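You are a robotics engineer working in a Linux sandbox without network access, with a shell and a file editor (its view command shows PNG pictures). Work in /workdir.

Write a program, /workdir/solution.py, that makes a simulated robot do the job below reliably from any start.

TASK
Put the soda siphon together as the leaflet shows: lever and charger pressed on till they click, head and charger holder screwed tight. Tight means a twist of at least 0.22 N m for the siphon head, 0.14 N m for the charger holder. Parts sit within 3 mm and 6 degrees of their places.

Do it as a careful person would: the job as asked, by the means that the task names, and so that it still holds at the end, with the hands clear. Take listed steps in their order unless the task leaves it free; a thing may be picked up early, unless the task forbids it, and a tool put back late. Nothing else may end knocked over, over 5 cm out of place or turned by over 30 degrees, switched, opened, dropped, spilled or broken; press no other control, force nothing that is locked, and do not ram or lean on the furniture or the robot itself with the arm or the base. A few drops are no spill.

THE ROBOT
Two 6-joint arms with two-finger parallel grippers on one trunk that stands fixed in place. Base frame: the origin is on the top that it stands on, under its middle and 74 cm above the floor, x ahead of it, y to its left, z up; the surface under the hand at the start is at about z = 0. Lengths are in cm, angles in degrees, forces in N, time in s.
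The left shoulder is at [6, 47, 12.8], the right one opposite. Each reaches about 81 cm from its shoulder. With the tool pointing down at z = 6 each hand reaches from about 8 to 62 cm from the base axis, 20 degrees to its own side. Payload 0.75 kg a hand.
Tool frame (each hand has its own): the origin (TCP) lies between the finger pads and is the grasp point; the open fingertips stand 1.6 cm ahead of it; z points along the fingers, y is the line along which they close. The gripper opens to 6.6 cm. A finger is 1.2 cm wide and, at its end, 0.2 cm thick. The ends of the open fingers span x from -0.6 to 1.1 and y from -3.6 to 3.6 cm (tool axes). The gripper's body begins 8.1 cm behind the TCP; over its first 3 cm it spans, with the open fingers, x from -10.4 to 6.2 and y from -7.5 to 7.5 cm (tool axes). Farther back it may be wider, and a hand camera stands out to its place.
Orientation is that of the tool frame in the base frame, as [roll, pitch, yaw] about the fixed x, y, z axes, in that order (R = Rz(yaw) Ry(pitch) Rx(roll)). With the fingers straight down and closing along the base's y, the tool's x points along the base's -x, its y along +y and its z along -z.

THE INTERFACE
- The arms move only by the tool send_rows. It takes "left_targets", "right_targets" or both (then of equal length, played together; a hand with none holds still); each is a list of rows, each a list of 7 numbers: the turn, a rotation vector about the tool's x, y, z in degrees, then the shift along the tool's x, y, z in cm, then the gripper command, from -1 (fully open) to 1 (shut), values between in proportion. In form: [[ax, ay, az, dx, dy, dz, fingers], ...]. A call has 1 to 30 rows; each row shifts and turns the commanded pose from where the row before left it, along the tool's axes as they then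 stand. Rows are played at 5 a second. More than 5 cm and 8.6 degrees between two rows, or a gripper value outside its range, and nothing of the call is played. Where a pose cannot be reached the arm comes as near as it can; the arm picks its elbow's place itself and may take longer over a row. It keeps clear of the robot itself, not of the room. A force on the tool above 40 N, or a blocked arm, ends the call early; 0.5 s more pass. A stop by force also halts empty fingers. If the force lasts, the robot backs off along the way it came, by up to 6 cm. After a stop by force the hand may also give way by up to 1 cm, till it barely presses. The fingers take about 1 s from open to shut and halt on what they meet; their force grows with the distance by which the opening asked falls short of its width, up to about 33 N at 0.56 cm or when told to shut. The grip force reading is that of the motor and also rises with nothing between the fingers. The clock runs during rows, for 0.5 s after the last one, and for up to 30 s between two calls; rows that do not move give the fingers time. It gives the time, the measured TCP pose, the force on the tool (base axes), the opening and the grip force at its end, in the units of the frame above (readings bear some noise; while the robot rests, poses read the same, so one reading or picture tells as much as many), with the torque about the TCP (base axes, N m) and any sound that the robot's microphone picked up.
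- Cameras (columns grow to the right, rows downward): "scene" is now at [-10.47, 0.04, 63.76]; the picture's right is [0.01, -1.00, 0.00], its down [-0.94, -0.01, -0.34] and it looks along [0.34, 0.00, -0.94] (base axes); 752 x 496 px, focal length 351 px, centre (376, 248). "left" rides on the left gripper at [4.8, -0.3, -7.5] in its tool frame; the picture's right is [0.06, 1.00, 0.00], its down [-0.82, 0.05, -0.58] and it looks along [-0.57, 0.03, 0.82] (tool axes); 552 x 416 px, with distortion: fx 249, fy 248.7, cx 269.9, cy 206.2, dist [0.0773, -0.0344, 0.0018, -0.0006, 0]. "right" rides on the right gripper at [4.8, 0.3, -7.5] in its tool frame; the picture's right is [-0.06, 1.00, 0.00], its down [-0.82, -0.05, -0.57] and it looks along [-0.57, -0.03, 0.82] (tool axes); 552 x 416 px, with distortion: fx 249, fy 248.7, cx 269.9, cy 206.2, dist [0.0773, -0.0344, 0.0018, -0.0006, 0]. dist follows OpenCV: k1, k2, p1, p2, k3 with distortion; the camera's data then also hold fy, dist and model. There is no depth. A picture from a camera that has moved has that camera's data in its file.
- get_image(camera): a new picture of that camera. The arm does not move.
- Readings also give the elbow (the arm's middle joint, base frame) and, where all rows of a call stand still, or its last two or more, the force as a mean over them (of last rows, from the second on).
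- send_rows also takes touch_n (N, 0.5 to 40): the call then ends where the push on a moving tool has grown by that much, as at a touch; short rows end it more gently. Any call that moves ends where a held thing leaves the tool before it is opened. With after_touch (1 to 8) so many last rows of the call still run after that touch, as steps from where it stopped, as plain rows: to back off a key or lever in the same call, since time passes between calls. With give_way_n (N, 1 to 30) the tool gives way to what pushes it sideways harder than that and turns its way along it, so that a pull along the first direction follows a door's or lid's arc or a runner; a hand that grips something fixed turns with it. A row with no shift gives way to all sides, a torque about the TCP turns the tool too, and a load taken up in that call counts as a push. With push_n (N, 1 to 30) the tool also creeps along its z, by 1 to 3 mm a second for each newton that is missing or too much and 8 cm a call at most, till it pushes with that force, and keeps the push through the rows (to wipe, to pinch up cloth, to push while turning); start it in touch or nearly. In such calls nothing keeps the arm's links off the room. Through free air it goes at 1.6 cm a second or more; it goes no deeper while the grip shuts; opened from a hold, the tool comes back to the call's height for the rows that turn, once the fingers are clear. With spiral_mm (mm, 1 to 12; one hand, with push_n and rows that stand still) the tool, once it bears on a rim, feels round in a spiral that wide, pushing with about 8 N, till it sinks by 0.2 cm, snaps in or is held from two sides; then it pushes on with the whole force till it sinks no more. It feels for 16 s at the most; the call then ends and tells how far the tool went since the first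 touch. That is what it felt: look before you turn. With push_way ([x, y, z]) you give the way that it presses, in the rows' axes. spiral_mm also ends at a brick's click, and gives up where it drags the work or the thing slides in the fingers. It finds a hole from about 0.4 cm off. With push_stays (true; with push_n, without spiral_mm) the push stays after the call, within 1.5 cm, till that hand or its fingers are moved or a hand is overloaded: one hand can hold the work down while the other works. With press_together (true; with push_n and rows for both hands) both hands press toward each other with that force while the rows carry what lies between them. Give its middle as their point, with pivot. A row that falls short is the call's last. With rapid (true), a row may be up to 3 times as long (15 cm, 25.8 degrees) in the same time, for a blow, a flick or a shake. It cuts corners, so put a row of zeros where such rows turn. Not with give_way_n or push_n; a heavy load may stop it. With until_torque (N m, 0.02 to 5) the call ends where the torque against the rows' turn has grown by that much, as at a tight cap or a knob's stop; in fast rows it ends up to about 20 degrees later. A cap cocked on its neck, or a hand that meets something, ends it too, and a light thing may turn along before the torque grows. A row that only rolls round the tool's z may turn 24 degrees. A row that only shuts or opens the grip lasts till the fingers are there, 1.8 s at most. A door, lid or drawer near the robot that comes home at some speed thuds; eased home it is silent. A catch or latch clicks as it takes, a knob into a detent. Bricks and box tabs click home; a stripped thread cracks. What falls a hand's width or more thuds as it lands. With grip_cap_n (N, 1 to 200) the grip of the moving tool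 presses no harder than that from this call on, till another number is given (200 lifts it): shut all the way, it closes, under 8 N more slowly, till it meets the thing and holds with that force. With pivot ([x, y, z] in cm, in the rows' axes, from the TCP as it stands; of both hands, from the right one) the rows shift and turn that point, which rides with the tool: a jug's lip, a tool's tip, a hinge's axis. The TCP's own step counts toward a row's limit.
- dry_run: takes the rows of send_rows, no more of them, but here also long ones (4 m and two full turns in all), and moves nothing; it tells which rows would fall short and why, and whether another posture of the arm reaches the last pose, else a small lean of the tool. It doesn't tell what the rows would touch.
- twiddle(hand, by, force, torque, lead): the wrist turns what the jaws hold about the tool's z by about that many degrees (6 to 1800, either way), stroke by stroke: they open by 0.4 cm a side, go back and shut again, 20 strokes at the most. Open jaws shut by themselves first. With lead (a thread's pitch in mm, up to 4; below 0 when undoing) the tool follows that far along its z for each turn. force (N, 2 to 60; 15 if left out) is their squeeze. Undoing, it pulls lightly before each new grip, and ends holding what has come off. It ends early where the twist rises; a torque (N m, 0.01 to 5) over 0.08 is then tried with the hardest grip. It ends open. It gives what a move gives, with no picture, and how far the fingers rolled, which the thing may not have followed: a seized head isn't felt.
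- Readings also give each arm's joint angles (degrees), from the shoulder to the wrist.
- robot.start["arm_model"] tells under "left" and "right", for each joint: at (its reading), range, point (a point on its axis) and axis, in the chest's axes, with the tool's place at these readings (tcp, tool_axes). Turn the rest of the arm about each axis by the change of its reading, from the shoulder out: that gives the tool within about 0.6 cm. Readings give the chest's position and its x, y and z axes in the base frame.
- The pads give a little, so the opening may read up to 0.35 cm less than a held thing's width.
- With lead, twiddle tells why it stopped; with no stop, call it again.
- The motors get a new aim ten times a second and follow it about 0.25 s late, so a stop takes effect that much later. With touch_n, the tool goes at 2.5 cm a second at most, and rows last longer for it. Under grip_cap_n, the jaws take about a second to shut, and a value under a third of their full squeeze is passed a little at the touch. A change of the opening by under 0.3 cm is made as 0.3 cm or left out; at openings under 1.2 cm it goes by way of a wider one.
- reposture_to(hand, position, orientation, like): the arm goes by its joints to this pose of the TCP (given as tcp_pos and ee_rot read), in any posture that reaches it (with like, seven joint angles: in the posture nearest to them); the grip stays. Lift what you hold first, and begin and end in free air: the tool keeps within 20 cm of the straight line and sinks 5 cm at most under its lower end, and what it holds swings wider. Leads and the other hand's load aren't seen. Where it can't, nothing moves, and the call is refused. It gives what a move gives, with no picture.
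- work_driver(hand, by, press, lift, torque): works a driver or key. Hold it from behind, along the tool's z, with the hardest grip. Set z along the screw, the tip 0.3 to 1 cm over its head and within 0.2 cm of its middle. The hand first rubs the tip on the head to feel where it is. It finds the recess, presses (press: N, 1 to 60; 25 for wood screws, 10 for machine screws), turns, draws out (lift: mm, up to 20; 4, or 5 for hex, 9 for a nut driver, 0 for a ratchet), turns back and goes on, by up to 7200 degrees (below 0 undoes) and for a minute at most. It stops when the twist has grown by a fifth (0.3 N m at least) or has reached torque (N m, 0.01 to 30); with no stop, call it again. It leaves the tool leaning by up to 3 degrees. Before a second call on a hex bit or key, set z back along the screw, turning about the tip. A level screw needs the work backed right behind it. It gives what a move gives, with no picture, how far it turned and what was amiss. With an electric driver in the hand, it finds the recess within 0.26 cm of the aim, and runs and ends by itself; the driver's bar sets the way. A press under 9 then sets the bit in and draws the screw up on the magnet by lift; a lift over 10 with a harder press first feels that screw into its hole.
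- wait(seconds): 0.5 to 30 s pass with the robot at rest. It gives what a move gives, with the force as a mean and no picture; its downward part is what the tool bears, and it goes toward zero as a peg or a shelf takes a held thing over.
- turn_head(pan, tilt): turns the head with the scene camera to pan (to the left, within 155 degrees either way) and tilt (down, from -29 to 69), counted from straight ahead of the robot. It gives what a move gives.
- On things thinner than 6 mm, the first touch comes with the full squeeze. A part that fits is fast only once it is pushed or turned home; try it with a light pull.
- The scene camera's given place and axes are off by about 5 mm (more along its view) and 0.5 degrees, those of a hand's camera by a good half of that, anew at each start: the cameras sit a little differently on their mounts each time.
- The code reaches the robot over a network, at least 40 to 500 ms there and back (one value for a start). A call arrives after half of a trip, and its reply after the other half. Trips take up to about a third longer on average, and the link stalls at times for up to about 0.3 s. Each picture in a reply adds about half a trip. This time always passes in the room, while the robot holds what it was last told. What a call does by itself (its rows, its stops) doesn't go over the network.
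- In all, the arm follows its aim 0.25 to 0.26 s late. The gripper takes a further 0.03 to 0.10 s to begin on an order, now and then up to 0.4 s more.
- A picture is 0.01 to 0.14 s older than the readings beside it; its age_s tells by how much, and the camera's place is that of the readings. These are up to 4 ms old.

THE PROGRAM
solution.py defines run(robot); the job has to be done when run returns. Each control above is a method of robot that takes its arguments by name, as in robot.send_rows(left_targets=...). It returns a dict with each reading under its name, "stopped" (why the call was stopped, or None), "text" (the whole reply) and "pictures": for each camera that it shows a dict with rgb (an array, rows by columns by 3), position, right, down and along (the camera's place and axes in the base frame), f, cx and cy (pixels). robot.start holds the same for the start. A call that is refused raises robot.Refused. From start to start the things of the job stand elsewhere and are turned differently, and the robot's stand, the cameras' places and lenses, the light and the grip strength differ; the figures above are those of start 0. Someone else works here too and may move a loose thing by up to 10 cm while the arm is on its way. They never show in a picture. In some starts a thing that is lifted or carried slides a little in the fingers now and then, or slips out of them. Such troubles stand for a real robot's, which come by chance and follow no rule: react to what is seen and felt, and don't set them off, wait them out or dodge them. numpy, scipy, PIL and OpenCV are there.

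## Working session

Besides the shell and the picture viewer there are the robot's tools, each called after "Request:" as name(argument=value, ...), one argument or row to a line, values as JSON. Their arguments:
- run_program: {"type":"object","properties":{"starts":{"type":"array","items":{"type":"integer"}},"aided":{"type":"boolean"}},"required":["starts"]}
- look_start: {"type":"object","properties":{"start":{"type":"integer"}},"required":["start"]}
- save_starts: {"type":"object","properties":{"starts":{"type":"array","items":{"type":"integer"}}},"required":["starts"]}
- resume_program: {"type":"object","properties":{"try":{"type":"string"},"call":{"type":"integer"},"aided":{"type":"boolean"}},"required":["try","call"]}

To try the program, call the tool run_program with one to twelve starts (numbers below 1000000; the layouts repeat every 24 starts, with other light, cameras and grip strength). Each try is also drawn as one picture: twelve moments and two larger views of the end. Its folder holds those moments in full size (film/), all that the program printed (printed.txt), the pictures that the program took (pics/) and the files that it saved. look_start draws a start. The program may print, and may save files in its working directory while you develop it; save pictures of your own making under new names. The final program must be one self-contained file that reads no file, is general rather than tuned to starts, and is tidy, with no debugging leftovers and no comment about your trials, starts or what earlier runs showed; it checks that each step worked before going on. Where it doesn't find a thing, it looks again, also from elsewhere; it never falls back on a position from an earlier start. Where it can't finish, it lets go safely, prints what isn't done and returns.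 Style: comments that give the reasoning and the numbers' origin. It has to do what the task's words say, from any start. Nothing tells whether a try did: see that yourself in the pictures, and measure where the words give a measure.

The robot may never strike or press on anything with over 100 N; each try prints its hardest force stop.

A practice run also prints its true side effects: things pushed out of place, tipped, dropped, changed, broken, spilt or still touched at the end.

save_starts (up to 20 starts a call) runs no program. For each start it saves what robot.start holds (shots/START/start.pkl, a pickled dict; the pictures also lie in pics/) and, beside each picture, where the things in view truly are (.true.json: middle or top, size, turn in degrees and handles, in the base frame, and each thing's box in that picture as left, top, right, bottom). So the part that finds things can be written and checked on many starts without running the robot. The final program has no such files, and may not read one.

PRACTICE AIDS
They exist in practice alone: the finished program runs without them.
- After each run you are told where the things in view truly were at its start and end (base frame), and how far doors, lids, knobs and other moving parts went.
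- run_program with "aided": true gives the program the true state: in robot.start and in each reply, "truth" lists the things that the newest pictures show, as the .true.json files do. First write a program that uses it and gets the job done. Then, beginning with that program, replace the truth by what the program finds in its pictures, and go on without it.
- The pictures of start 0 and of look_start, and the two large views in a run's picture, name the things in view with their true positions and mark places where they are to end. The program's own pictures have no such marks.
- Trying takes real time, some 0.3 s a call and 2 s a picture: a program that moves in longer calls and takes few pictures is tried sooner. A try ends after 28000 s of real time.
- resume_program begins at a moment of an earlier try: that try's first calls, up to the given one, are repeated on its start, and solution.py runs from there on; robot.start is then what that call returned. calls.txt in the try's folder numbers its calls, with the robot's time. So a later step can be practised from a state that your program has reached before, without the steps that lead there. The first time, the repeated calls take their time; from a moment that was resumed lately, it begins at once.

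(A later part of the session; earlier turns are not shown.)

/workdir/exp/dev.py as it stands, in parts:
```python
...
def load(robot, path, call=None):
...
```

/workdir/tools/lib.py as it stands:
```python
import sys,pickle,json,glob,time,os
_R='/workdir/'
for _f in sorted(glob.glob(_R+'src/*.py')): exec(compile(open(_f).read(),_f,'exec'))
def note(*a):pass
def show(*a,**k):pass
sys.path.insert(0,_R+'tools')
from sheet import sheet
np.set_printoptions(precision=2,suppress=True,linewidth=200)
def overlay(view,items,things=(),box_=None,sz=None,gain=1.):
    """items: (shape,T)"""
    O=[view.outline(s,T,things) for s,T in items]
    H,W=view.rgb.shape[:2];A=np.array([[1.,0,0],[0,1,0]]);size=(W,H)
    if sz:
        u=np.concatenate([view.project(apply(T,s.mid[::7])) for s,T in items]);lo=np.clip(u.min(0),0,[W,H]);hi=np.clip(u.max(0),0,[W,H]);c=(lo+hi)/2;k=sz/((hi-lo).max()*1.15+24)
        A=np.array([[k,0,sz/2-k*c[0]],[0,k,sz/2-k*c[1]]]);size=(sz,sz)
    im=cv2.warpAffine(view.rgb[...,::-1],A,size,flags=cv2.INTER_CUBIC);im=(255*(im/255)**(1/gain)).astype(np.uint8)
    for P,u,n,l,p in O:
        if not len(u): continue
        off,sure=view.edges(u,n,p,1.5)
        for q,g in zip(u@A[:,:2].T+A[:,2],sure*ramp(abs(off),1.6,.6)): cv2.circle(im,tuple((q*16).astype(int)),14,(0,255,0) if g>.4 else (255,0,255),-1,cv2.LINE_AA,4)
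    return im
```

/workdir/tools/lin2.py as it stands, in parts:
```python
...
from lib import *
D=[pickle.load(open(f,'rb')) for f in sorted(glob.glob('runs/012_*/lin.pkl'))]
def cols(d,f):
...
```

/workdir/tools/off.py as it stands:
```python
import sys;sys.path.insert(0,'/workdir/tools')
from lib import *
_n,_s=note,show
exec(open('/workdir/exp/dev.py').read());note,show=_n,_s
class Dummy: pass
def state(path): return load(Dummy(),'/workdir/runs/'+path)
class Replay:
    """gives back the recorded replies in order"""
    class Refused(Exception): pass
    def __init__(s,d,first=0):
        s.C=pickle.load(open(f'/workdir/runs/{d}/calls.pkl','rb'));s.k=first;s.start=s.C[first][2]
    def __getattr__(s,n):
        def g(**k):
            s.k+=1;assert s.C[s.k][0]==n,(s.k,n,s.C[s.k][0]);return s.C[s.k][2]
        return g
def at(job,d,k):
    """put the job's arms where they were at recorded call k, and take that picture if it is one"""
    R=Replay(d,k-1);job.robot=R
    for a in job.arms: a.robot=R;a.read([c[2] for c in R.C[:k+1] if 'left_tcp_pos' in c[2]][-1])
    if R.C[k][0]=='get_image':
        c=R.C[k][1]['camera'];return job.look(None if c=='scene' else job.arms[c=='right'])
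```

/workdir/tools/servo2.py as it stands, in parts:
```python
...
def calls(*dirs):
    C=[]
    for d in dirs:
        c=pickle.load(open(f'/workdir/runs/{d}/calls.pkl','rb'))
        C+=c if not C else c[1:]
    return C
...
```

```bash
cd /workdir && export OMP_NUM_THREADS=1 OPENBLAS_NUM_THREADS=1 && time python3 tools/maps.py && cp view/a.png view/maps.png; for r in 027 028 029 030 031 032 033; do echo "## $r"; cut -c1-170 runs/${r}_start5/log.txt | grep -v creep | head -70; done | head -330
```

```text
## 027
454 push 2.0 2.5 [23.38 -8.36 18.61] [23.92 -9.61 22.37] q6 75.1 F [0.0, -1.6, 5.7] T [-0.05, -0.28, -0.22] w 1.67 None
455 push 4.0 3.3 [23.38 -8.36 18.52] [23.95 -9.63 22.27] q6 75.2 F [1.4, -3.0, 6.8] T [0.12, 0.25, 0.22] w 1.67 None
456 TRUTH [('harger', [23.1, -8.6, 21.7], [18.5, 25.0], -61.0, 1)]
457 push 6.0 5.1 [23.39 -8.36 18.5 ] [23.99 -9.64 22.24] q6 75.3 F [4.5, -0.2, 10.7] T [-0.04, 0.21, 0.37] w 1.67 None
458 push 8.0 8.6 [23.36 -8.35 18.4 ] [23.99 -9.64 22.13] q6 75.5 F [5.6, -0.2, 13.6] T [-0.06, 0.22, 0.43] w 1.67 None
459 TRUTH [('harger', [23.2, -8.6, 21.6], [18.3, 24.9], -62.0, 2)]
460 push 10.0 8.2 [23.36 -8.37 18.38] [24.03 -9.68 22.1 ] q6 75.4 F [-0.8, -2.0, 13.4] T [0.14, 0.08, 0.13] w 1.67 None
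461 push 12.0 9.8 [23.37 -8.35 18.4 ] [24.08 -9.68 22.1 ] q6 75.6 F [2.8, -0.8, 16.6] T [-0.02, 0.14, 0.25] w 1.67 None
462 TRUTH [('harger', [23.3, -8.6, 21.6], [18.3, 24.9], -63.0, 3)]
463 push 14.0 12.5 [23.41 -8.34 18.36] [24.16 -9.71 22.04] q6 75.4 F [4.0, -1.5, 18.9] T [-0.03, 0.26, 0.44] w 1.67 None
464 push 16.0 13.6 [23.38 -8.28 18.31] [24.17 -9.67 21.98] q6 75.6 F [3.4, -2.6, 20.6] T [-0.04, 0.3, 0.47] w 1.67 None
465 TRUTH [('harger', [23.4, -8.6, 21.5], [18.2, 24.8], -65.0, 5)]
466 push 18.0 16.1 [23.38 -8.24 18.3 ] [24.21 -9.65 21.95] q6 75.7 F [1.2, -4.7, 21.7] T [0.01, 0.19, 0.37] w 1.67 None
467 push 20.0 17.3 [23.36 -8.14 18.28] [24.24 -9.58 21.9 ] q6 75.7 F [2.3, -2.4, 23.0] T [0.0, 0.21, 0.36] w 1.67 None
468 TRUTH [('harger', [23.4, -8.5, 21.5], [18.1, 24.8], -65.0, 6)]
469 push 22.0 18.9 [23.33 -8.08 18.27] [24.25 -9.54 21.88] q6 75.9 F [0.9, -3.7, 24.8] T [0.07, 0.12, 0.31] w 1.67 None
470 push 24.0 19.9 [23.33 -8.02 18.25] [24.28 -9.5  21.84] q6 75.8 F [-0.3, -2.3, 25.2] T [-0.01, -0.02, 0.12] w 1.67 None
471 TRUTH [('harger', [23.5, -8.4, 21.4], [18.1, 24.8], -65.0, 6)]
472 push 26.0 21.0 [23.3  -7.97 18.24] [24.3  -9.5  21.79] q6 75.5 F [1.3, -1.1, 28.7] T [0.07, 0.08, 0.27] w 1.67 None
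473 push 28.0 22.3 [23.27 -7.89 18.21] [24.3  -9.47 21.73] q6 75.0 F [1.1, -3.0, 29.8] T [0.18, 0.17, 0.48] w 1.67 None
474 TRUTH [('harger', [23.5, -8.4, 21.4], [18.1, 24.8], -65.0, 7)]
475 in hand charger 0.52 [ 0.2  -0.01  0.14 -0.05 -0.14  0.08]
476 eased [24.3  -9.45 21.71] q6 74.9 F [-2.8, -0.8, 5.2] T [-0.1, -0.36, -0.31] w 1.67 None
478 released [24.3  -9.46 21.69] q6 74.8 F [3.6, 3.3, -0.6] T [-0.05, 0.03, 0.18] w 2.96 None
479 TRUTH [('harger', [23.5, -8.4, 21.4], [18.1, 24.8], -65.0, 6)]
482 TRUTH [('n head', [20.3, -8.3, 17.0], [14.3, 19.8], -45.0, 0), ('harger', [23.4, -8.4, 21.4], [18.1, 24.8], -65.0, 6)]
483 SAVE in
## 028
483 top [0.4 0.4 0.5 0.5 0.6 0.6 0.6 0.6 0.6 0.6 0.6 0.6 0.6 0.6 0.6 0.5 0.5 0.4 0.4 0.4 0.5 0.5 0.6 0.6 0.8 1.  1.2 1.4 2.1 inf inf 1.6 1.2 0.9 0.7 0.4] [ 68.74  15.33  
491 head 0.73 [-0.04 -0.07 -0.04  0.   -0.    1.31]
491 charger 0.50 [ 0.   -0.02  0.24 -0.99  5.08 -0.  ] [23.44 -8.56 18.3 ] [0.09 0.02 1.  ]
496 SAVE around
498 TRUTH [('harger', [23.2, -8.5, 21.5], [18.2, 24.7], -65.0, 2)]
499 push 2.0 4.3 [23.19 -8.29 23.68] q6 -69.1 F [-5.2, -11.7, 0.4] T [0.34, 0.03, 0.02] w 1.63 None
500 push 4.0 5.5 [23.17 -8.31 23.67] q6 -69.1 F [-5.0, -9.6, 1.5] T [0.28, -0.16, -0.01] w 1.63 None
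501 TRUTH [('harger', [23.2, -8.6, 21.4], [18.2, 24.7], -64.0, 2)]
502 push 6.0 9.3 [23.18 -8.32 23.66] q6 -69.1 F [0.7, 7.5, 19.0] T [-0.41, 0.19, -0.03] w 1.63 None
503 push 8.0 10.8 [23.18 -8.32 23.66] q6 -69.1 F [1.4, 3.7, 17.3] T [0.01, 0.03, -0.06] w 1.63 None
504 TRUTH [('harger', [23.2, -8.6, 21.4], [18.2, 24.7], -64.0, 2)]
505 push 10.0 14.5 [23.18 -8.33 23.53] q6 -69.1 F [3.0, 9.4, 22.0] T [-0.38, 0.2, -0.04] w 1.63 None
506 push 12.0 13.4 [23.2  -8.35 23.52] q6 -69.2 F [0.2, 5.0, 20.9] T [-0.19, 0.1, -0.03] w 1.63 None
507 TRUTH [('harger', [23.2, -8.6, 21.3], [18.0, 24.6], -64.0, 2)]
508 push 14.0 14.5 [23.18 -8.37 23.48] q6 -69.2 F [0.7, 3.3, 19.8] T [0.01, 0.01, 0.0] w 1.63 None
509 TEXT ['heard: snap'] ['heard', 'truth']
509 push 16.0 19.2 [23.17 -8.36 23.3 ] q6 -69.2 F [3.2, 9.0, 28.1] T [-0.33, 0.22, -0.05] w 1.63 None
510 TRUTH [('harger', [23.2, -8.6, 21.1], [17.8, 24.4], -64.0, 2)]
511 eased [23.16 -8.37 23.3 ] q6 -69.1 F [3.3, 7.5, 12.8] T [-0.22, 0.18, -0.02] w 1.63 None
514 TRUTH [('harger', [23.2, -8.6, 21.1], [17.8, 24.4], -64.0, 2)]
516 TRUTH [('n head', [20.2, -8.4, 17.0], [14.2, 19.8], -45.0, 0), ('harger', [23.1, -8.6, 21.1], [17.8, 24.4], -64.0, 2)]
516 SAVE pressed
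## 029
516 plan holder 3.32 [114.04 -16.68 139.59  -7.41  49.4   19.08] [ 0.99 -0.   -0.13]
518 confirm holder 0.83 [ 0.   -0.04  0.11  0.   -0.   -0.04]
520 confirm holder 0.84 [-0.01 -0.02 -0.02  0.   -0.   -0.09]
525 grip holder 2.58 33.00
527 in hand holder 0.68 [ 0.03  0.06 -0.04  0.06 -0.61  0.19]
530 in hand holder 0.55 [-0.06 -0.02  0.08  0.02  0.33  0.11]
530 vantage [0.  2.5 0. ] 60.25
533 in hand holder 0.56 [-0.02  0.    0.02  0.02  0.14 -0.02]
533 target charger 0.46 [ 0.08 -0.06  0.01  0.83  0.3   0.  ]
534 vantage [ 0.  -2.5  0. ] 52.89
537 in hand holder 0.46 [-0.01 -0.01  0.03  0.    0.4   0.08]
537 target charger 0.33 [-0.47 -0.02 -0.1  -0.46  1.78 -0.  ]
539 SAVE over
560 left 1.40 [23.1  -8.63 18.76] [21.04 -6.1  14.16]
561 in hand holder 0.53 [ 0.1   0.01  0.33  0.    3.27 -0.06]
562 TRUTH [('n head', [20.1, -8.4, 17.0], [14.2, 19.8], -45.0, 0), ('harger', [22.9, -8.6, 21.1], [17.8, 24.4], -64.0, 2), ('holder', [22.8, -8.6, 22.3], [18.7, 26.0], 17
562 SAVE on
566 TRUTH [('n head', [20.2, -8.4, 17.0], [14.3, 19.8], -45.0, 0), ('harger', [23.0, -8.6, 21.1], [17.8, 24.4], -64.0, 1), ('holder', [23.0, -8.6, 22.0], [18.5, 25.5], 17
566 SAVE loose
## 030
566 top [0.4 0.4 0.4 0.5 0.5 0.5 0.5 0.5 0.5 0.5 0.5 0.5 0.5 0.5 0.4 0.4 0.4 0.4 0.4 0.4 0.4 0.4 0.5 0.5 0.7 0.9 1.1 1.6 inf inf inf 1.8 1.2 0.9 0.6 0.4] [  68.35   15.47
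574 head 0.60 [-0.06 -0.07  0.04  0.   -0.   -0.29]
574 holder 0.43 [-0.1  -0.12 -0.03  0.    0.1  -0.  ] [23.34 -8.66 18.4 ] [ 0. -0.  1.]
578 SAVE around
579 gripped [23.3  -8.69 24.34] q6 -149.8 F [3.5, 8.9, 1.0] T [0.11, 0.07, 0.03] w 2.55 None
581 turned [23.32 -8.72 24.32] q6 -120.1 F [-1.2, -4.1, 5.1] T [0.29, 0.11, 0.12] w 2.55 None
582 turned [23.32 -8.71 24.31] q6 -90.0 F [1.1, -0.1, 8.0] T [0.09, 0.18, 0.08] w 2.55 None
583 turned [23.32 -8.7  24.3 ] q6 -60.0 F [-0.5, -1.9, 8.1] T [0.11, 0.22, 0.08] w 2.55 None
584 turned [23.33 -8.7  24.29] q6 -30.1 F [-2.9, -10.5, 0.3] T [0.39, 0.11, 0.13] w 2.55 None
585 turned [23.33 -8.69 24.27] q6 -0.2 F [0.7, 2.0, 10.7] T [-0.08, 0.35, 0.07] w 2.55 None
586 turned [23.32 -8.7  24.26] q6 29.9 F [1.5, 2.0, 10.8] T [-0.11, 0.24, 0.07] w 2.55 None
587 turned [23.33 -8.7  24.25] q6 60.1 F [-1.2, -5.1, 4.6] T [0.25, 0.15, 0.08] w 2.55 None
588 turned [23.33 -8.7  24.23] q6 89.9 F [0.6, 1.1, 10.5] T [-0.03, 0.22, 0.08] w 2.55 None
589 turned [23.33 -8.7  24.22] q6 119.8 F [-2.1, -5.8, 5.3] T [0.14, 0.12, 0.09] w 2.55 None
590 turned [23.31 -8.69 24.19] q6 149.8 F [2.6, 6.2, 14.7] T [-0.23, 0.33, 0.04] w 2.55 None
591 TRUTH [('holder', [23.0, -8.6, 21.9], [18.4, 25.4], -122.0, 0)]
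596 gripped [23.32 -8.7  24.27] q6 -149.9 F [3.6, 9.8, 6.0] T [-0.33, 0.14, -0.06] w 2.55 None
598 turned [23.33 -8.73 24.26] q6 -120.3 F [-1.0, -3.1, 7.8] T [0.12, 0.1, 0.11] w 2.55 None
599 turned [23.33 -8.73 24.25] q6 -90.0 F [0.4, -1.0, 8.8] T [0.2, 0.22, 0.1] w 2.55 None
600 turned [23.3  -8.73 24.25] q6 -60.3 F [-2.3, -8.0, 1.2] T [0.39, 0.05, 0.08] w 2.55 None
601 turned [23.3  -8.73 24.24] q6 -30.1 F [-2.5, -6.5, 2.5] T [0.39, 0.05, 0.08] w 2.55 None
602 turned [23.29 -8.72 24.23] q6 -0.4 F [-2.0, -2.9, 6.9] T [0.06, 0.1, 0.05] w 2.55 None
603 turned [23.29 -8.71 24.22] q6 29.7 F [-1.9, -6.3, 2.8] T [0.45, 0.0, 0.1] w 2.55 None
604 turned [23.28 -8.7  24.18] q6 59.8 F [-3.8, -7.2, 4.7] T [0.13, 0.0, 0.06] w 2.55 None
605 turned [23.27 -8.68 24.17] q6 89.8 F [-1.9, -3.3, 5.8] T [0.25, -0.03, 0.09] w 2.52 None
606 turned [23.28 -8.67 24.15] q6 119.7 F [-1.9, -4.2, 5.6] T [0.31, -0.01, 0.1] w 2.52 None
607 turned [23.28 -8.66 24.14] q6 149.8 F [-0.5, -0.4, 8.0] T [0.03, 0.14, 0.04] w 2.52 None
608 TRUTH [('holder', [23.0, -8.6, 21.8], [18.3, 25.3], -63.0, 0)]
613 gripped [23.32 -8.67 24.18] q6 -149.9 F [0.9, 1.7, 0.2] T [-0.21, 0.01, 0.0] w 2.52 None
615 turned [23.34 -8.67 24.16] q6 -120.0 F [3.9, 7.4, 17.1] T [-0.18, 0.38, 0.09] w 2.52 None
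616 turned [23.34 -8.68 24.15] q6 -90.1 F [1.9, 4.1, 15.6] T [-0.13, 0.31, 0.04] w 2.52 None
617 turned [23.34 -8.69 24.15] q6 -60.1 F [-0.1, -1.8, 7.7] T [0.16, 0.09, 0.06] w 2.52 None
618 turned [23.33 -8.69 24.13] q6 -30.0 F [-1.2, -5.0, 5.9] T [0.2, 0.09, 0.04] w 2.52 None
619 turned [23.32 -8.69 24.12] q6 0.1 F [2.2, 2.1, 11.7] T [0.17, 0.16, 0.07] w 2.52 None
620 turned [23.31 -8.68 24.11] q6 29.8 F [-4.1, -9.4, 1.7] T [0.52, -0.03, 0.08] w 2.52 None
621 turned [23.28 -8.68 24.11] q6 59.9 F [0.5, -0.7, 8.3] T [0.26, 0.08, 0.04] w 2.52 None
622 turned [23.29 -8.66 24.09] q6 90.0 F [-3.3, -10.7, 0.1] T [0.58, -0.12, 0.09] w 2.52 None
623 turned [23.3  -8.65 24.08] q6 119.7 F [-2.5, -6.2, 1.5] T [0.41, -0.16, 0.07] w 2.52 None
624 turned [23.31 -8.65 24.06] q6 149.8 F [-0.3, -2.4, 5.8] T [0.14, -0.04, 0.08] w 2.52 None
625 TRUTH [('holder', [23.0, -8.6, 21.6], [18.1, 25.1], -6.0, 0)]
630 gripped [23.33 -8.66 24.16] q6 -150.2 F [-0.3, -1.3, 0.8] T [-0.12, -0.03, -0.01] w 2.52 None
632 turned [23.36 -8.67 24.15] q6 -120.5 F [-3.0, -7.4, 3.4] T [0.44, 0.03, 0.08] w 2.52 None
633 turned [23.37 -8.68 24.13] q6 -90.4 F [0.0, -1.3, 11.6] T [-0.01, 0.21, 0.07] w 2.52 None
634 turned [23.36 -8.69 24.12] q6 -60.3 F [0.8, 1.8, 13.2] T [0.21, 0.13, 0.07] w 2.52 None
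635 turned [23.36 -8.7  24.11] q6 -30.5 F [-1.4, -0.7, 10.5] T [0.16, 0.02, 0.09] w 2.52 None
636 turned [23.34 -8.69 24.11] q6 -0.3 F [-3.0, -5.6, 3.1] T [0.43, -0.16, 0.05] w 2.52 None
637 turned [23.3  -8.7  24.09] q6 28.9 F [-4.7, -11.4, 2.1] T [0.43, -0.1, 0.2] w 2.52 None
638 TEXT ['stopped in row 6 (right hand): the torque grew by the amount asked; the commanded pose is now the measured one'] ['truth']
638 turned [23.25 -8.76 24.09] q6 46.5 F [-2.0, -4.7, 0.2] T [0.25, -0.01, -0.12] w 2.52 stopped in row 6 (right hand): the torque grew by the amount asked; the commanded
639 TRUTH [('holder', [22.9, -8.6, 21.6], [18.1, 25.1], 158.0, 1)]
639 SAVE snug
640 aim 47.1 q6 46.60 0.16 left -0.08
641 aim 48.1 q6 46.81 0.26 left -0.22
642 aim 49.1 q6 47.62 0.34 left -0.23
643 aim 50.1 q6 48.42 0.38 left -0.23
644 aim 51.1 q6 49.32 0.40 left -0.24
645 aim 52.1 q6 50.51 0.40 left -0.24
646 aim 53.1 q6 51.22 0.36 left -0.26
647 aim 54.1 q6 52.18 0.37 left -0.27
648 aim 55.1 q6 53.02 0.43 left -0.28
649 TRUTH [('bottle', [20.7, -6.0, 7.8], [0.0, 15.6], 162.0, 1), ('n head', [19.9, -7.9, 17.1], [14.3, 19.9], -58.0, 1), ('holder', [22.8, -8.7, 21.6], [18.1, 25.1], 152.
## 031
323 aim 83.4 q6 83.12 0.09 left -0.01 [1.0, 0.4, 9.8] [('ttle', -122.0, 0), ('head', 39.0, 0)]
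325 aim 86.4 q6 86.13 0.10 left 0.01 [1.5, 8.2, 13.5] [('ttle', -122.0, 0), ('head', 36.0, 0)]
327 aim 88.4 q6 87.52 0.15 left -0.05 [0.5, -2.1, 7.4] [('ttle', -122.0, 0), ('head', 34.0, 0)]
329 aim 90.4 q6 89.62 0.23 left -0.08 [1.6, 4.4, 11.6] [('ttle', -122.0, 0), ('head', 32.0, 0)]
331 aim 92.4 q6 91.12 0.27 left -0.17 [-1.0, -12.3, 2.3] [('ttle', -122.0, 0), ('head', 31.0, 0)]
333 aim 94.4 q6 92.81 0.35 left -0.25 [1.4, 0.8, 11.0] [('ttle', -122.0, 0), ('head', 29.0, 0)]
335 aim 96.4 q6 94.72 0.48 left -0.34 [-1.7, -17.2, 0.7] [('ttle', -122.0, 0), ('head', 27.0, 0)]
337 aim 98.4 q6 96.12 0.58 left -0.41 [0.6, -2.6, 9.0] [('ttle', -122.0, 0), ('head', 26.0, 0)]
337 back
339 aim 96.4 q6 96.22 0.08 left -0.10 [0.4, -2.3, 9.9] [('ttle', -122.0, 0), ('head', 26.0, 0)]
341 aim 94.4 q6 95.34 -0.30 left 0.20 [0.7, 9.8, 15.9] [('ttle', -122.0, 0), ('head', 26.0, 0)]
343 aim 92.4 q6 93.91 -0.39 left 0.19 [2.6, 16.3, 18.2] [('ttle', -122.0, 0), ('head', 26.0, 0)]
345 aim 90.4 q6 91.71 -0.35 left 0.20 [2.1, 14.7, 17.0] [('ttle', -122.0, 0), ('head', 28.0, 0)]
347 aim 88.4 q6 89.61 -0.30 left 0.16 [2.2, 8.4, 13.8] [('ttle', -122.0, 0), ('head', 30.0, 0)]
349 aim 86.4 q6 87.02 -0.17 left 0.14 [1.6, 4.7, 12.3] [('ttle', -122.0, 0), ('head', 33.0, 0)]
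351 aim 84.4 q6 85.09 -0.16 left 0.09 [2.4, 12.5, 15.5] [('ttle', -122.0, 0), ('head', 35.0, 0)]
353 aim 82.4 q6 82.69 -0.05 left 0.00 [-0.4, -5.6, 5.1] [('ttle', -122.0, 0), ('head', 37.0, 0)]
355 aim 80.4 q6 81.03 -0.12 left 0.05 [2.2, 7.8, 13.0] [('ttle', -122.0, 0), ('head', 39.0, 0)]
357 aim 78.4 q6 78.93 -0.13 left 0.11 [2.4, 12.6, 16.4] [('ttle', -122.0, 0), ('head', 41.0, 0)]
357 again
359 aim 80.4 q6 80.14 0.12 left -0.02 [-0.4, -7.6, 5.1] [('ttle', -122.0, 0), ('head', 40.0, 0)]
361 aim 82.4 q6 81.84 0.15 left -0.05 [-0.4, -10.5, 2.2] [('ttle', -122.0, 0), ('head', 38.0, 0)]
363 aim 84.4 q6 83.99 0.17 left -0.12 [-1.9, -15.5, 1.2] [('ttle', -122.0, 0), ('head', 36.0, 0)]
365 aim 86.4 q6 85.70 0.06 left -0.04 [4.7, 17.7, 17.9] [('ttle', -122.0, 0), ('head', 34.0, 0)]
367 aim 88.4 q6 87.74 0.12 left -0.07 [4.8, 17.3, 19.0] [('ttle', -122.0, 0), ('head', 32.0, 0)]
369 aim 90.4 q6 89.44 0.32 left -0.14 [-0.8, -12.7, 1.3] [('ttle', -122.0, 0), ('head', 31.0, 0)]
371 aim 92.4 q6 91.10 0.33 left -0.19 [-2.0, -14.0, -0.2] [('ttle', -122.0, 0), ('head', 29.0, 0)]
373 aim 94.4 q6 92.80 0.34 left -0.27 [4.1, 15.8, 17.7] [('ttle', -122.0, 0), ('head', 28.0, 0)]
375 aim 96.4 q6 94.60 0.50 left -0.31 [3.1, 13.3, 16.7] [('ttle', -122.0, 0), ('head', 27.0, 0)]
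377 aim 98.4 q6 96.10 0.54 left -0.36 [2.3, 3.1, 10.1] [('ttle', -122.0, 0), ('head', 26.0, 0)]
379 aim 100.4 q6 98.01 0.59 left -0.37 [-2.4, -16.0, 0.6] [('ttle', -123.0, 0), ('head', 24.0, 0)]
381 aim 102.4 q6 99.71 0.67 left -0.47 [-3.1, -15.4, 0.7] [('ttle', -123.0, 0), ('head', 23.0, 0)]
383 aim 104.4 q6 101.43 0.79 left -0.55 [-1.8, -16.8, -0.8] [('ttle', -123.0, 0), ('head', 23.0, 0)]
383 back
385 aim 102.4 q6 101.59 0.23 left -0.21 [2.0, 7.5, 14.6] [('ttle', -123.0, 0), ('head', 22.0, 0)]
387 aim 100.4 q6 101.41 -0.23 left 0.10 [-3.8, -17.7, 0.4] [('ttle', -123.0, 0), ('head', 23.0, 0)]
389 aim 98.4 q6 100.10 -0.46 left 0.31 [-1.6, -4.3, 7.5] [('ttle', -123.0, 0), ('head', 23.0, 0)]
391 aim 96.4 q6 98.72 -0.60 left 0.37 [-0.9, -1.4, 8.5] [('ttle', -123.0, 0), ('head', 23.0, 0)]
393 aim 94.4 q6 96.43 -0.46 left 0.34 [-0.7, 2.1, 10.7] [('ttle', -123.0, 0), ('head', 25.0, 0)]
395 aim 92.4 q6 93.49 -0.32 left 0.18 [0.0, 1.2, 10.1] [('ttle', -123.0, 0), ('head', 28.0, 0)]
397 aim 90.4 q6 91.29 -0.17 left 0.16 [-1.8, -3.4, 7.6] [('ttle', -123.0, 0), ('head', 30.0, 0)]
399 aim 88.4 q6 89.00 -0.18 left 0.24 [2.4, 15.7, 19.3] [('ttle', -123.0, 0), ('head', 33.0, 0)]
401 aim 86.4 q6 86.81 -0.10 left 0.12 [2.1, 11.2, 13.5] [('ttle', -123.0, 0), ('head', 35.0, 0)]
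403 aim 84.4 q6 84.61 -0.04 left 0.07 [-1.2, -11.1, 5.2] [('ttle', -123.0, 0), ('head', 37.0, 0)]
405 aim 82.4 q6 83.01 -0.06 left 0.05 [-1.4, -9.8, 4.5] [('ttle', -123.0, 0), ('head', 39.0, 0)]
407 aim 80.4 q6 80.73 -0.07 left 0.01 [-2.8, -17.3, -0.3] [('ttle', -123.0, 0), ('head', 41.0, 0)]
409 aim 78.4 q6 78.63 -0.15 left 0.16 [2.3, 15.1, 19.1] [('ttle', -123.0, 0), ('head', 43.0, 0)]
411 aim 76.4 q6 77.03 -0.07 left 0.03 [-1.6, -9.8, 4.8] [('ttle', -123.0, 0), ('head', 44.0, 0)]
## 032
639 aim 32.5 q6 31.62 0.26 left -0.10 [-4.0, -11.1, 1.7] [('ttle', 164.0, 0), ('head', -47.0, 0), ('lder', 172.0, 0)]
641 aim 35.5 q6 34.71 0.22 left -0.14 [-1.2, -1.5, 10.4] [('ttle', 164.0, 0), ('head', -48.0, 0), ('lder', 169.0, 0)]
643 aim 38.5 q6 37.92 0.26 left -0.09 [1.8, 3.0, 16.0] [('ttle', 164.0, 0), ('head', -48.0, 0), ('lder', 166.0, 0)]
645 aim 41.5 q6 40.52 0.29 left -0.15 [2.6, 4.5, 16.9] [('ttle', 164.0, 0), ('head', -48.0, 0), ('lder', 164.0, 0)]
647 aim 44.5 q6 43.52 0.28 left -0.16 [-2.9, -8.6, 4.9] [('ttle', 164.0, 0), ('head', -49.0, 0), ('lder', 161.0, 0)]
649 aim 47.5 q6 46.40 0.39 left -0.14 [-0.2, -3.0, 11.4] [('ttle', 163.0, 1), ('head', -51.0, 1), ('lder', 158.0, 1)]
651 aim 50.5 q6 49.10 0.39 left -0.20 [-3.4, -9.1, 4.9] [('ttle', 163.0, 1), ('head', -54.0, 1), ('lder', 156.0, 1)]
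653 aim 53.5 q6 52.03 0.43 left -0.19 [-3.6, -6.1, 10.2] [('ttle', 162.0, 1), ('head', -56.0, 1), ('lder', 153.0, 1)]
655 aim 56.5 q6 54.89 0.47 left -0.29 [-0.8, -2.8, 11.8] [('ttle', 161.0, 1), ('head', -59.0, 1), ('lder', 150.0, 1)]
657 aim 59.5 q6 57.63 0.53 left -0.35 [-3.9, -7.3, 7.1] [('ttle', 160.0, 2), ('head', -61.0, 2), ('lder', 148.0, 2)]
659 aim 62.5 q6 60.52 0.64 left -0.33 [-2.7, -6.1, 8.6] [('ttle', 159.0, 2), ('head', -63.0, 2), ('lder', 146.0, 2)]
661 aim 65.5 q6 63.50 0.59 left -0.33 [-0.6, 0.8, 13.8] [('ttle', 159.0, 2), ('head', -63.0, 2), ('lder', 146.0, 2)]
663 aim 68.5 q6 67.09 0.51 left -0.31 [-0.9, 1.5, 16.8] [('ttle', 159.0, 2), ('head', -64.0, 2), ('lder', 146.0, 2)]
665 aim 71.5 q6 69.74 0.51 left -0.26 [-2.5, -0.3, 14.8] [('ttle', 159.0, 2), ('head', -64.0, 2), ('lder', 145.0, 2)]
667 aim 74.5 q6 73.42 0.35 left -0.14 [-2.7, -1.3, 12.4] [('ttle', 159.0, 2), ('head', -64.0, 2), ('lder', 145.0, 2)]
669 aim 77.5 q6 76.50 0.45 left -0.21 [-4.2, -6.8, 5.7] [('ttle', 159.0, 2), ('head', -64.0, 2), ('lder', 145.0, 2)]
671 aim 80.5 q6 79.32 0.44 left -0.21 [-4.9, -6.7, 6.8] [('ttle', 159.0, 2), ('head', -64.0, 2), ('lder', 145.0, 2)]
673 aim 83.5 q6 82.33 0.43 left -0.29 [-6.0, -9.2, 4.3] [('ttle', 159.0, 2), ('head', -64.0, 2), ('lder', 145.0, 2)]
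675 aim 86.5 q6 85.21 0.41 left -0.20 [-5.1, -2.7, 9.2] [('ttle', 159.0, 2), ('head', -64.0, 2), ('lder', 145.0, 2)]
677 aim 89.5 q6 88.50 0.30 left -0.17 [-6.2, -3.6, 10.0] [('ttle', 159.0, 2), ('head', -65.0, 2), ('lder', 145.0, 2)]
679 aim 92.5 q6 89.92 0.75 left -0.49 [-5.7, -6.4, 6.0] [('ttle', 159.0, 2), ('head', -65.0, 2), ('lder', 144.0, 2)]
681 aim 95.5 q6 92.81 0.79 left -0.56 [-1.6, 2.8, 15.2] [('ttle', 158.0, 2), ('head', -67.0, 2), ('lder', 142.0, 2)]
681 back
683 aim 93.5 q6 93.11 0.24 left -0.16 [-0.9, 8.1, 18.0] [('ttle', 158.0, 2), ('head', -67.0, 2), ('lder', 142.0, 2)]
685 aim 91.5 q6 92.63 -0.19 left 0.15 [-8.9, -11.3, 1.3] [('ttle', 158.0, 2), ('head', -67.0, 2), ('lder', 142.0, 2)]
687 aim 89.5 q6 90.82 -0.28 left 0.23 [-7.4, -6.6, 5.1] [('ttle', 158.0, 2), ('head', -67.0, 2), ('lder', 144.0, 3)]
689 aim 87.5 q6 89.10 -0.26 left 0.26 [-5.1, -4.4, 6.7] [('ttle', 158.0, 2), ('head', -66.0, 2), ('lder', 145.0, 3)]
691 aim 85.5 q6 87.03 -0.31 left 0.27 [-1.9, 5.7, 15.8] [('ttle', 158.0, 2), ('head', -66.0, 2), ('lder', 147.0, 3)]
693 aim 83.5 q6 84.92 -0.24 left 0.30 [-4.9, -3.1, 7.7] [('ttle', 158.0, 2), ('head', -65.0, 2), ('lder', 149.0, 3)]
695 aim 81.5 q6 82.71 -0.16 left 0.24 [-2.9, -1.3, 9.4] [('ttle', 158.0, 2), ('head', -64.0, 2), ('lder', 151.0, 3)]
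697 aim 79.5 q6 81.04 -0.25 left 0.29 [-6.1, -4.2, 6.6] [('ttle', 158.0, 2), ('head', -64.0, 2), ('lder', 152.0, 2)]
## 033
370 aim -18.0 q6 -19.19 0.18 left -0.12 [-0.4, -3.8, 9.0] [('ttle', 165.0, 1), ('head', -49.0, 1)]
372 aim -16.5 q6 -17.78 0.35 left -0.18 [0.9, -4.7, 6.8] [('ttle', 165.0, 1), ('head', -50.0, 1)]
374 aim -15.0 q6 -16.66 0.35 left -0.19 [0.0, -3.7, 8.8] [('ttle', 164.0, 1), ('head', -51.0, 1)]
376 aim -13.5 q6 -15.49 0.41 left -0.24 [-1.4, -1.8, 8.7] [('ttle', 164.0, 1), ('head', -52.0, 1)]
378 aim -12.0 q6 -14.29 0.53 left -0.30 [0.5, -1.5, 8.4] [('ttle', 164.0, 1), ('head', -53.0, 1)]
380 aim -10.5 q6 -12.69 0.52 left -0.28 [1.0, 1.9, 11.3] [('ttle', 164.0, 1), ('head', -54.0, 1)]
382 aim -9.0 q6 -11.69 0.60 left -0.35 [1.8, 3.6, 11.1] [('ttle', 164.0, 1), ('head', -55.0, 1)]
384 aim -11.0 q6 -11.59 0.05 left -0.09 [1.5, 8.0, 13.9] [('ttle', 163.0, 1), ('head', -55.0, 1)]
384 press
389 aim -10.3 q6 -11.87 0.33 left -0.22 [1.7, 3.1, 11.8] [('ttle', 164.0, 0), ('head', -55.0, 0)]
391 aim -8.8 q6 -11.07 0.59 left -0.31 [0.3, -1.1, 8.7] [('ttle', 163.0, 1), ('head', -56.0, 1)]
393 aim -7.3 q6 -9.77 0.64 left -0.49 [-0.1, -2.1, 8.3] [('ttle', 163.0, 1), ('head', -57.0, 1)]
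real	0m15.666s
user	0m13.546s
sys	0m2.005s
```

View /workdir/start0/pics/000_scene.png

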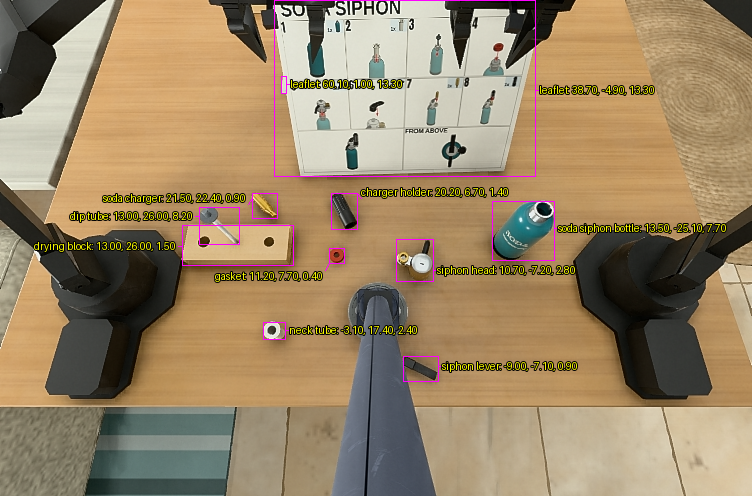

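View /workdir/view/maps.png

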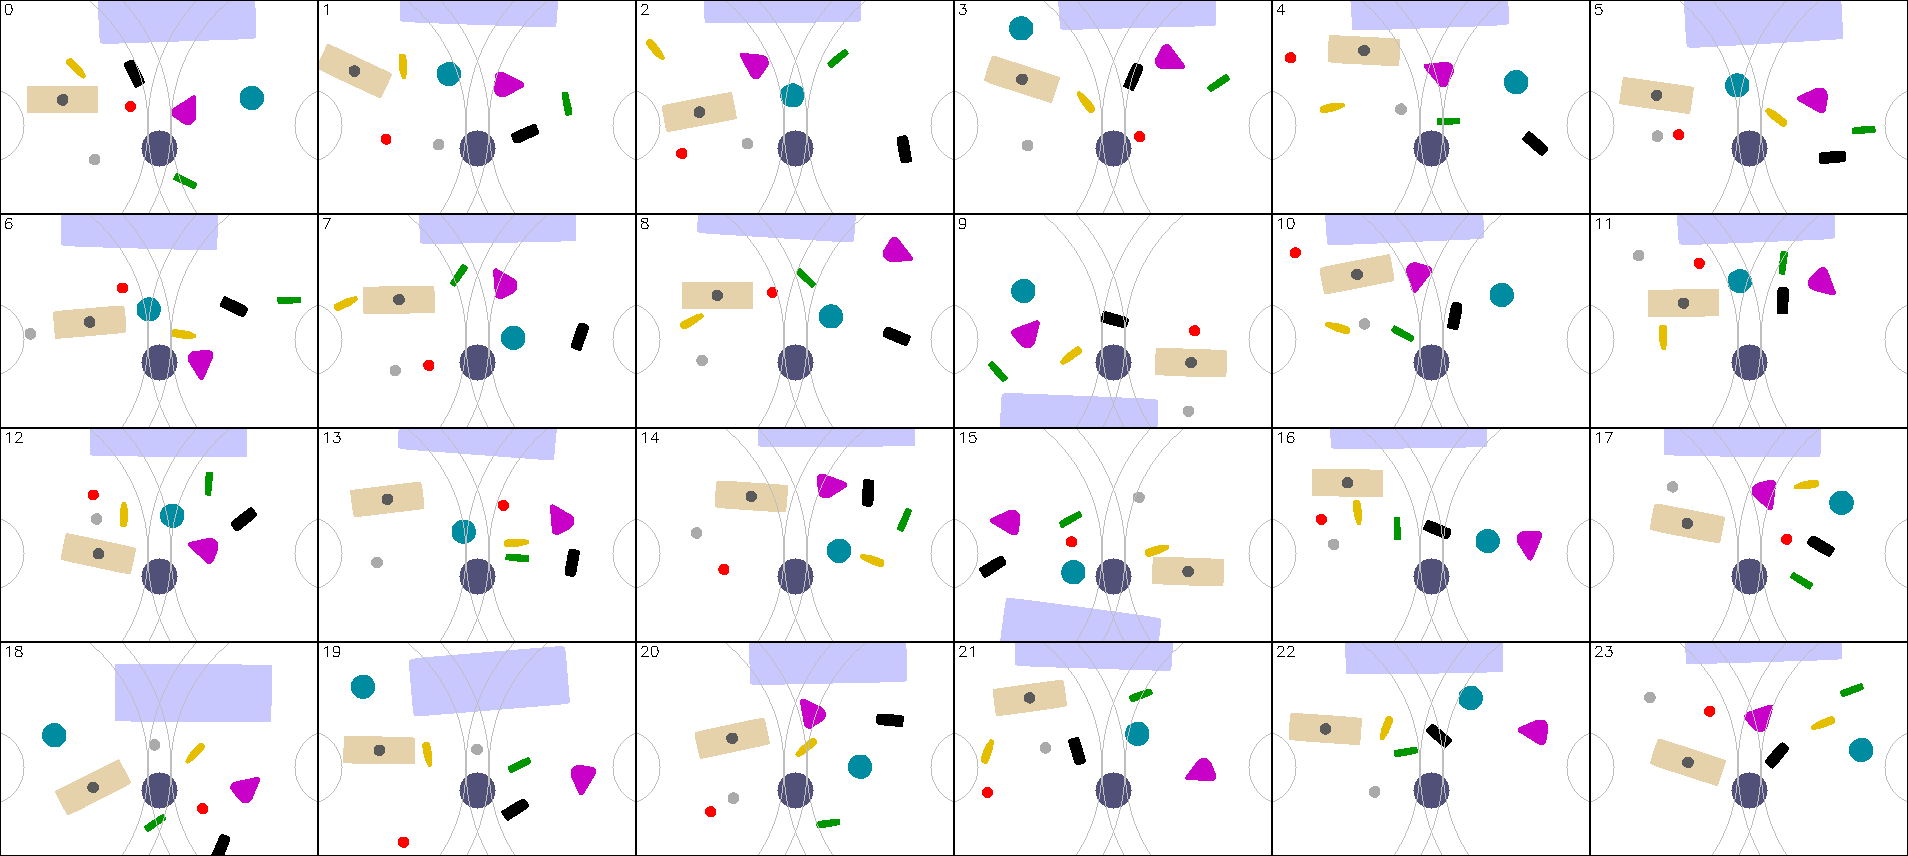

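```bash
cd /workdir && cut -c1-150 runs/013_start5/log.txt | head -90; tail -5 runs/013_start5/calls.txt; cat runs/013_start5/printed.txt | tail -5; cut -c1-150 runs/034_start5/log.txt | awk 'NR<25'
```

```text
 54 find bottle 0.72 [17.38  3.28  0.14]
 54 find block 0.93 [15.14 25.13  0.02]
 54 find dip tube 0.64 [15.11 25.13  0.56]
 54 find head 0.84 [ 14.33 -18.93  -0.02]
 54 find holder 0.90 [ -2.56 -18.82   1.3 ]
 54 find charger 0.81 [10.59 -4.74  0.84]
 54 find lever 0.82 [  5.05 -33.02  -0.04]
 54 find neck tube 0.73 [ 4.14 25.12  0.03]
 54 find gasket 0.78 [ 4.43 19.31  0.04]
 54 confirm bottle 0.73 [ 0.01  0.01 -0.01 -0.01 -0.    0.  ]
 54 confirm block 0.97 [-0.04  0.01 -0.03 -0.    0.   -0.03]
 54 confirm dip tube 0.64 [ 0.    0.02 -0.02 -0.   -0.   -0.  ]
 54 confirm head 0.83 [-0.02 -0.03 -0.02 -0.    0.    0.03]
 54 confirm holder 0.90 [-0.06 -0.04  0.04 -0.   -0.    0.  ]
 54 confirm charger 0.82 [-0.04 -0.03 -0.03  0.    0.   -0.08]
 54 confirm lever 0.80 [-0.04 -0.06  0.01  0.    0.    0.06]
 54 confirm neck tube 0.74 [-0.06  0.01 -0.01  0.    0.    0.  ]
 54 confirm gasket 0.79 [-0.08  0.02 -0.    0.   -0.   -0.  ]
 54 SAVE survey
 54 SAVE bottle
 54 plan neck tube 2.27 left [ 93.54 -20.99 133.84  -1.    71.87  47.69] [-0.  0. -1.]
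 57 confirm neck tube 0.92 [ 0.06 -0.07 -0.11 -0.   -0.   -0.  ]
 59 confirm neck tube 0.91 [ 0.02 -0.01  0.01 -0.   -0.   -0.  ]
 62 grip neck tube 2.65 0.10
 64 in hand neck tube 0.84 [-0.    0.06 -0.02 -0.13 -0.71  0.  ]
 67 in hand neck tube 0.57 [-0.02  0.03  0.05 -0.34 -0.03 -0.  ]
 67 target bottle 0.62 [-0.06  0.    0.12  0.    0.   -0.  ]
 69 in hand neck tube 0.51 [ 0.01 -0.03  0.03  0.37  0.24  0.  ]
 69 target bottle 0.61 [-0.   -0.02 -0.05  0.    0.    0.  ]
 71 in hand neck tube 0.59 [ 0.01 -0.01 -0.02  0.14  0.09 -0.01]
 71 target bottle 0.61 [-0.   -0.01  0.01  0.    0.    0.  ]
 72 hover [-0.01  0.02  5.   -0.07 -0.23  0.23]
 73 down [ 0.   -0.01  0.25  0.36  0.27 -0.24] None [1.8, -5.6, 9.8]
 77 confirm neck tube 0.76 [-0.01 -0.04 -0.12 -0.    0.    0.  ]
 77 SAVE nec
 77 plan dip tube 1.92 left [ 64.08 -35.34 124.73   1.68  80.54 -12.16] [-0.26 -0.   -0.97]
 79 confirm dip tube 0.72 [ 0.05  0.01 -0.01 -0.    0.   -0.  ]
 81 confirm dip tube 0.76 [-0.01 -0.01 -0.01 -0.   -0.    0.  ]
 83 grip dip tube 0.88 17.60
 85 in hand dip tube 0.87 [-0.03  0.19  0.05 -0.53 -0.04  0.09]
 88 in hand dip tube 0.78 [ 0.08 -0.03 -0.06  0.15  0.26 -0.1 ]
 88 target neck tube 0.80 [ 0.01  0.04  0.01 -0.   -0.    0.  ]
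 90 in hand dip tube 0.80 [-0.06  0.01  0.03 -0.1  -0.2  -0.01]
 90 target neck tube 0.83 [-0.01  0.   -0.   -0.   -0.    0.  ]
 92 in hand dip tube 0.76 [-0.01  0.    0.03 -0.03 -0.01 -0.03]
 92 target neck tube 0.84 [ 0.    0.01  0.02 -0.   -0.    0.  ]
 98 hover [-0.04 -0.09 13.99 -0.04  0.11  0.05]
100 down [ 0.05  0.08  0.09  0.15 -0.02 -0.11] None [-0.9, 0.0, 3.9]
104 confirm dip tube 0.67 [-0.05  0.01 -0.02 -0.   -0.    0.  ]
104 SAVE dip
104 plan gasket 1.61 left [ 91.95  -6.06 128.43  -1.02  62.37  76.12] [-0. -0. -1.]
106 confirm gasket 0.89 [ 0.03 -0.08  0.04 -0.    0.   -0.  ]
108 confirm gasket 0.90 [-0.01  0.    0.04 -0.    0.   -0.  ]
113 grip gasket 2.62 4.60
115 in hand gasket 0.89 [-0.08  0.05  0.22  0.05 -0.37 -0.01]
118 in hand gasket 0.90 [-0.03  0.01  0.05  0.06 -0.59 -0.  ]
118 target dip tube 0.56 [ 0.08 -0.02 -0.05  0.    0.   -0.  ]
120 in hand gasket 0.90 [-0.    0.    0.01 -0.07  0.07 -0.  ]
120 target dip tube 0.56 [-0.03  0.03  0.09  0.    0.    0.  ]
122 in hand gasket 0.84 [ 0.01  0.   -0.01 -0.02  0.16 -0.  ]
122 target dip tube 0.60 [-0.01  0.   -0.    0.    0.    0.  ]
128 hover [ 0.02  0.01  1.55  0.17 -0.15 -0.11]
129 down [-0.1  -0.05  0.57 -0.51 -0.03 -0.02] None [6.5, -18.1, 4.6]
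133 confirm gasket 0.81 [-0.1  -0.07  0.05  0.    0.   -0.  ]
133 SAVE gas
129 265.9 s send_rows
130 266.2 s get_image
131 267.9 s send_rows
132 269.9 s send_rows
133 270.2 s get_image
322 aim 86.4 q6 85.72 0.07 left -0.06 
323 first [('ttle', -122.0, 0), ('head', 36.0, 0)]
324 aim 87.9 q6 87.53 0.10 left 0.00 
325 aim 89.4 q6 88.48 0.11 left -0.10 
326 aim 90.9 q6 90.09 0.24 left -0.09 
327 aim 92.4 q6 91.22 0.33 left -0.17 
328 aim 93.9 q6 92.42 0.43 left -0.28 
329 aim 95.4 q6 93.52 0.40 left -0.20 
330 aim 96.9 q6 94.82 0.46 left -0.36 
331 aim 98.4 q6 96.43 0.59 left -0.34 
333 aim 96.6 q6 96.53 0.08 left -0.06 [('ttle', -122.0, 0), ('head', 26.0, 0)]
336 after a minute [('ttle', -122.0, 0), ('head', 25.0, 0)]
337 aim 98.1 q6 96.41 0.36 left -0.27 
338 aim 99.6 q6 96.99 0.59 left -0.34 
340 aim 97.8 q6 97.09 0.29 left -0.14 [('ttle', -123.0, 0), ('head', 25.0, 0)]
345 after letting go [('ttle', -123.0, 0), ('head', 25.0, 0)]
346 aim 98.6 q6 97.22 0.39 left -0.23 
347 aim 100.1 q6 98.02 0.56 left -0.44 
349 aim 98.3 q6 98.13 0.11 left -0.18 [('ttle', -123.0, 0), ('head', 24.0, 0)]
353 after left let go [('ttle', -124.0, 0), ('head', 23.0, 0)]
354 aim 99.8 q6 98.40 0.35 left -0.33 
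355 aim 101.3 q6 98.93 0.63 left -0.54 
357 aim 99.5 q6 99.00 0.16 left -0.21 [('ttle', -124.0, 0), ('head', 23.0, 0)]
362    creep [-0.01  0.03 -0.18] 0.10 [ 0.49 -0.31 -0.13] -5.98
```

```bash
cd /workdir && export OMP_NUM_THREADS=1 OPENBLAS_NUM_THREADS=1 && cat > /tmp/a.py <<'E'
import sys;sys.path.insert(0,'/workdir/tools')
from off import *
C=pickle.load(open('runs/028_start5/calls.pkl','rb'))
print([ (c[0],c[2]['heard']) for c in C if 'heard' in c[2]])
print([k for k in [c for c in C if c[0]=='get_image'][0][2]])
import collections
S=collections.Counter()
for d in sorted(glob.glob('runs/*/calls.pkl')):
    if int(d[5:8])<12: continue
    try: C=pickle.load(open(d,'rb'))
    except Exception as e: continue
    for c in C:
        if c[2].get('heard'): S[(c[0],repr(c[2]['heard']))]+=1
        if c[2].get('stopped'): S[c[2]['stopped'][14:150]]+=1
print(S)
I=[]
for d in sorted(glob.glob('runs/012_*')):
    f=glob.glob(d+'/state*')
    if not f: continue
    j=state(f[0][5:]); w=getattr(j,'wooden',None)
    print(d,f,w is not None)
    if w is not None: I.append(cv2.resize((255*w[::-1,::-1]).astype(np.uint8),None,fx=2,fy=2))
if I: cv2.imwrite('view/a.png',np.concatenate([np.concatenate(I[j:j+4],1) for j in range(0,len(I)//4*4,4)]))
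E
python3 /tmp/a.py; ls runs/012_start0 runs/013_start0; ls -la --time-style=full-iso runs/012_start*/calls.txt runs/013_start*/calls.txt runs/011*/calls.txt | awk '{print $7,$9}'
```

```text
[('send_rows', 'snap')]
['stopped', 'text', 'taken', 'truth', 'pictures']
Counter({('send_rows', "'snap'"): 5, ('send_rows', "'pop'"): 4, ' 5 (right hand): the force on the tool passed its limit at 41 N (the readings are from after the stop); the commanded pose is now the me': 1, ' 5 (right hand): the torque grew by the amount asked; the commanded pose is now the measured one': 1, ' 2 (right hand): the force on the tool passed its limit at 41 N (the readings are from after the stop); the commanded pose is now the me': 1, ('start', "'snap'"): 1, ' 6 (right hand): the torque grew by the amount asked; the commanded pose is now the measured one': 1})
runs/012_start0:
cal.pkl
calls.pkl
calls.txt
err.pkl
film
film.png
lin.pkl
pics
printed.txt
solution.py
things.pkl

runs/013_start0:
calls.pkl
calls.txt
film
film.png
log.txt
pics
printed.txt
shown0.png
solution.py
state_bottle.pkl
state_nec.pkl
state_survey.pkl
00:00:00.000000000 runs/011_start0/calls.txt
00:00:00.000000000 runs/011_start18/calls.txt
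00:00:00.000000000 runs/011_start9/calls.txt
00:00:00.000000000 runs/012_start0/calls.txt
00:00:00.000000000 runs/012_start1/calls.txt
00:00:00.000000000 runs/012_start15/calls.txt
00:00:00.000000000 runs/012_start18/calls.txt
00:00:00.000000000 runs/012_start2/calls.txt
00:00:00.000000000 runs/012_start3/calls.txt
00:00:00.000000000 runs/012_start4/calls.txt
00:00:00.000000000 runs/012_start5/calls.txt
00:00:00.000000000 runs/012_start6/calls.txt
00:00:00.000000000 runs/012_start7/calls.txt
00:00:00.000000000 runs/012_start8/calls.txt
00:00:00.000000000 runs/012_start9/calls.txt
00:00:00.000000000 runs/013_start0/calls.txt
00:00:00.000000000 runs/013_start5/calls.txt
```

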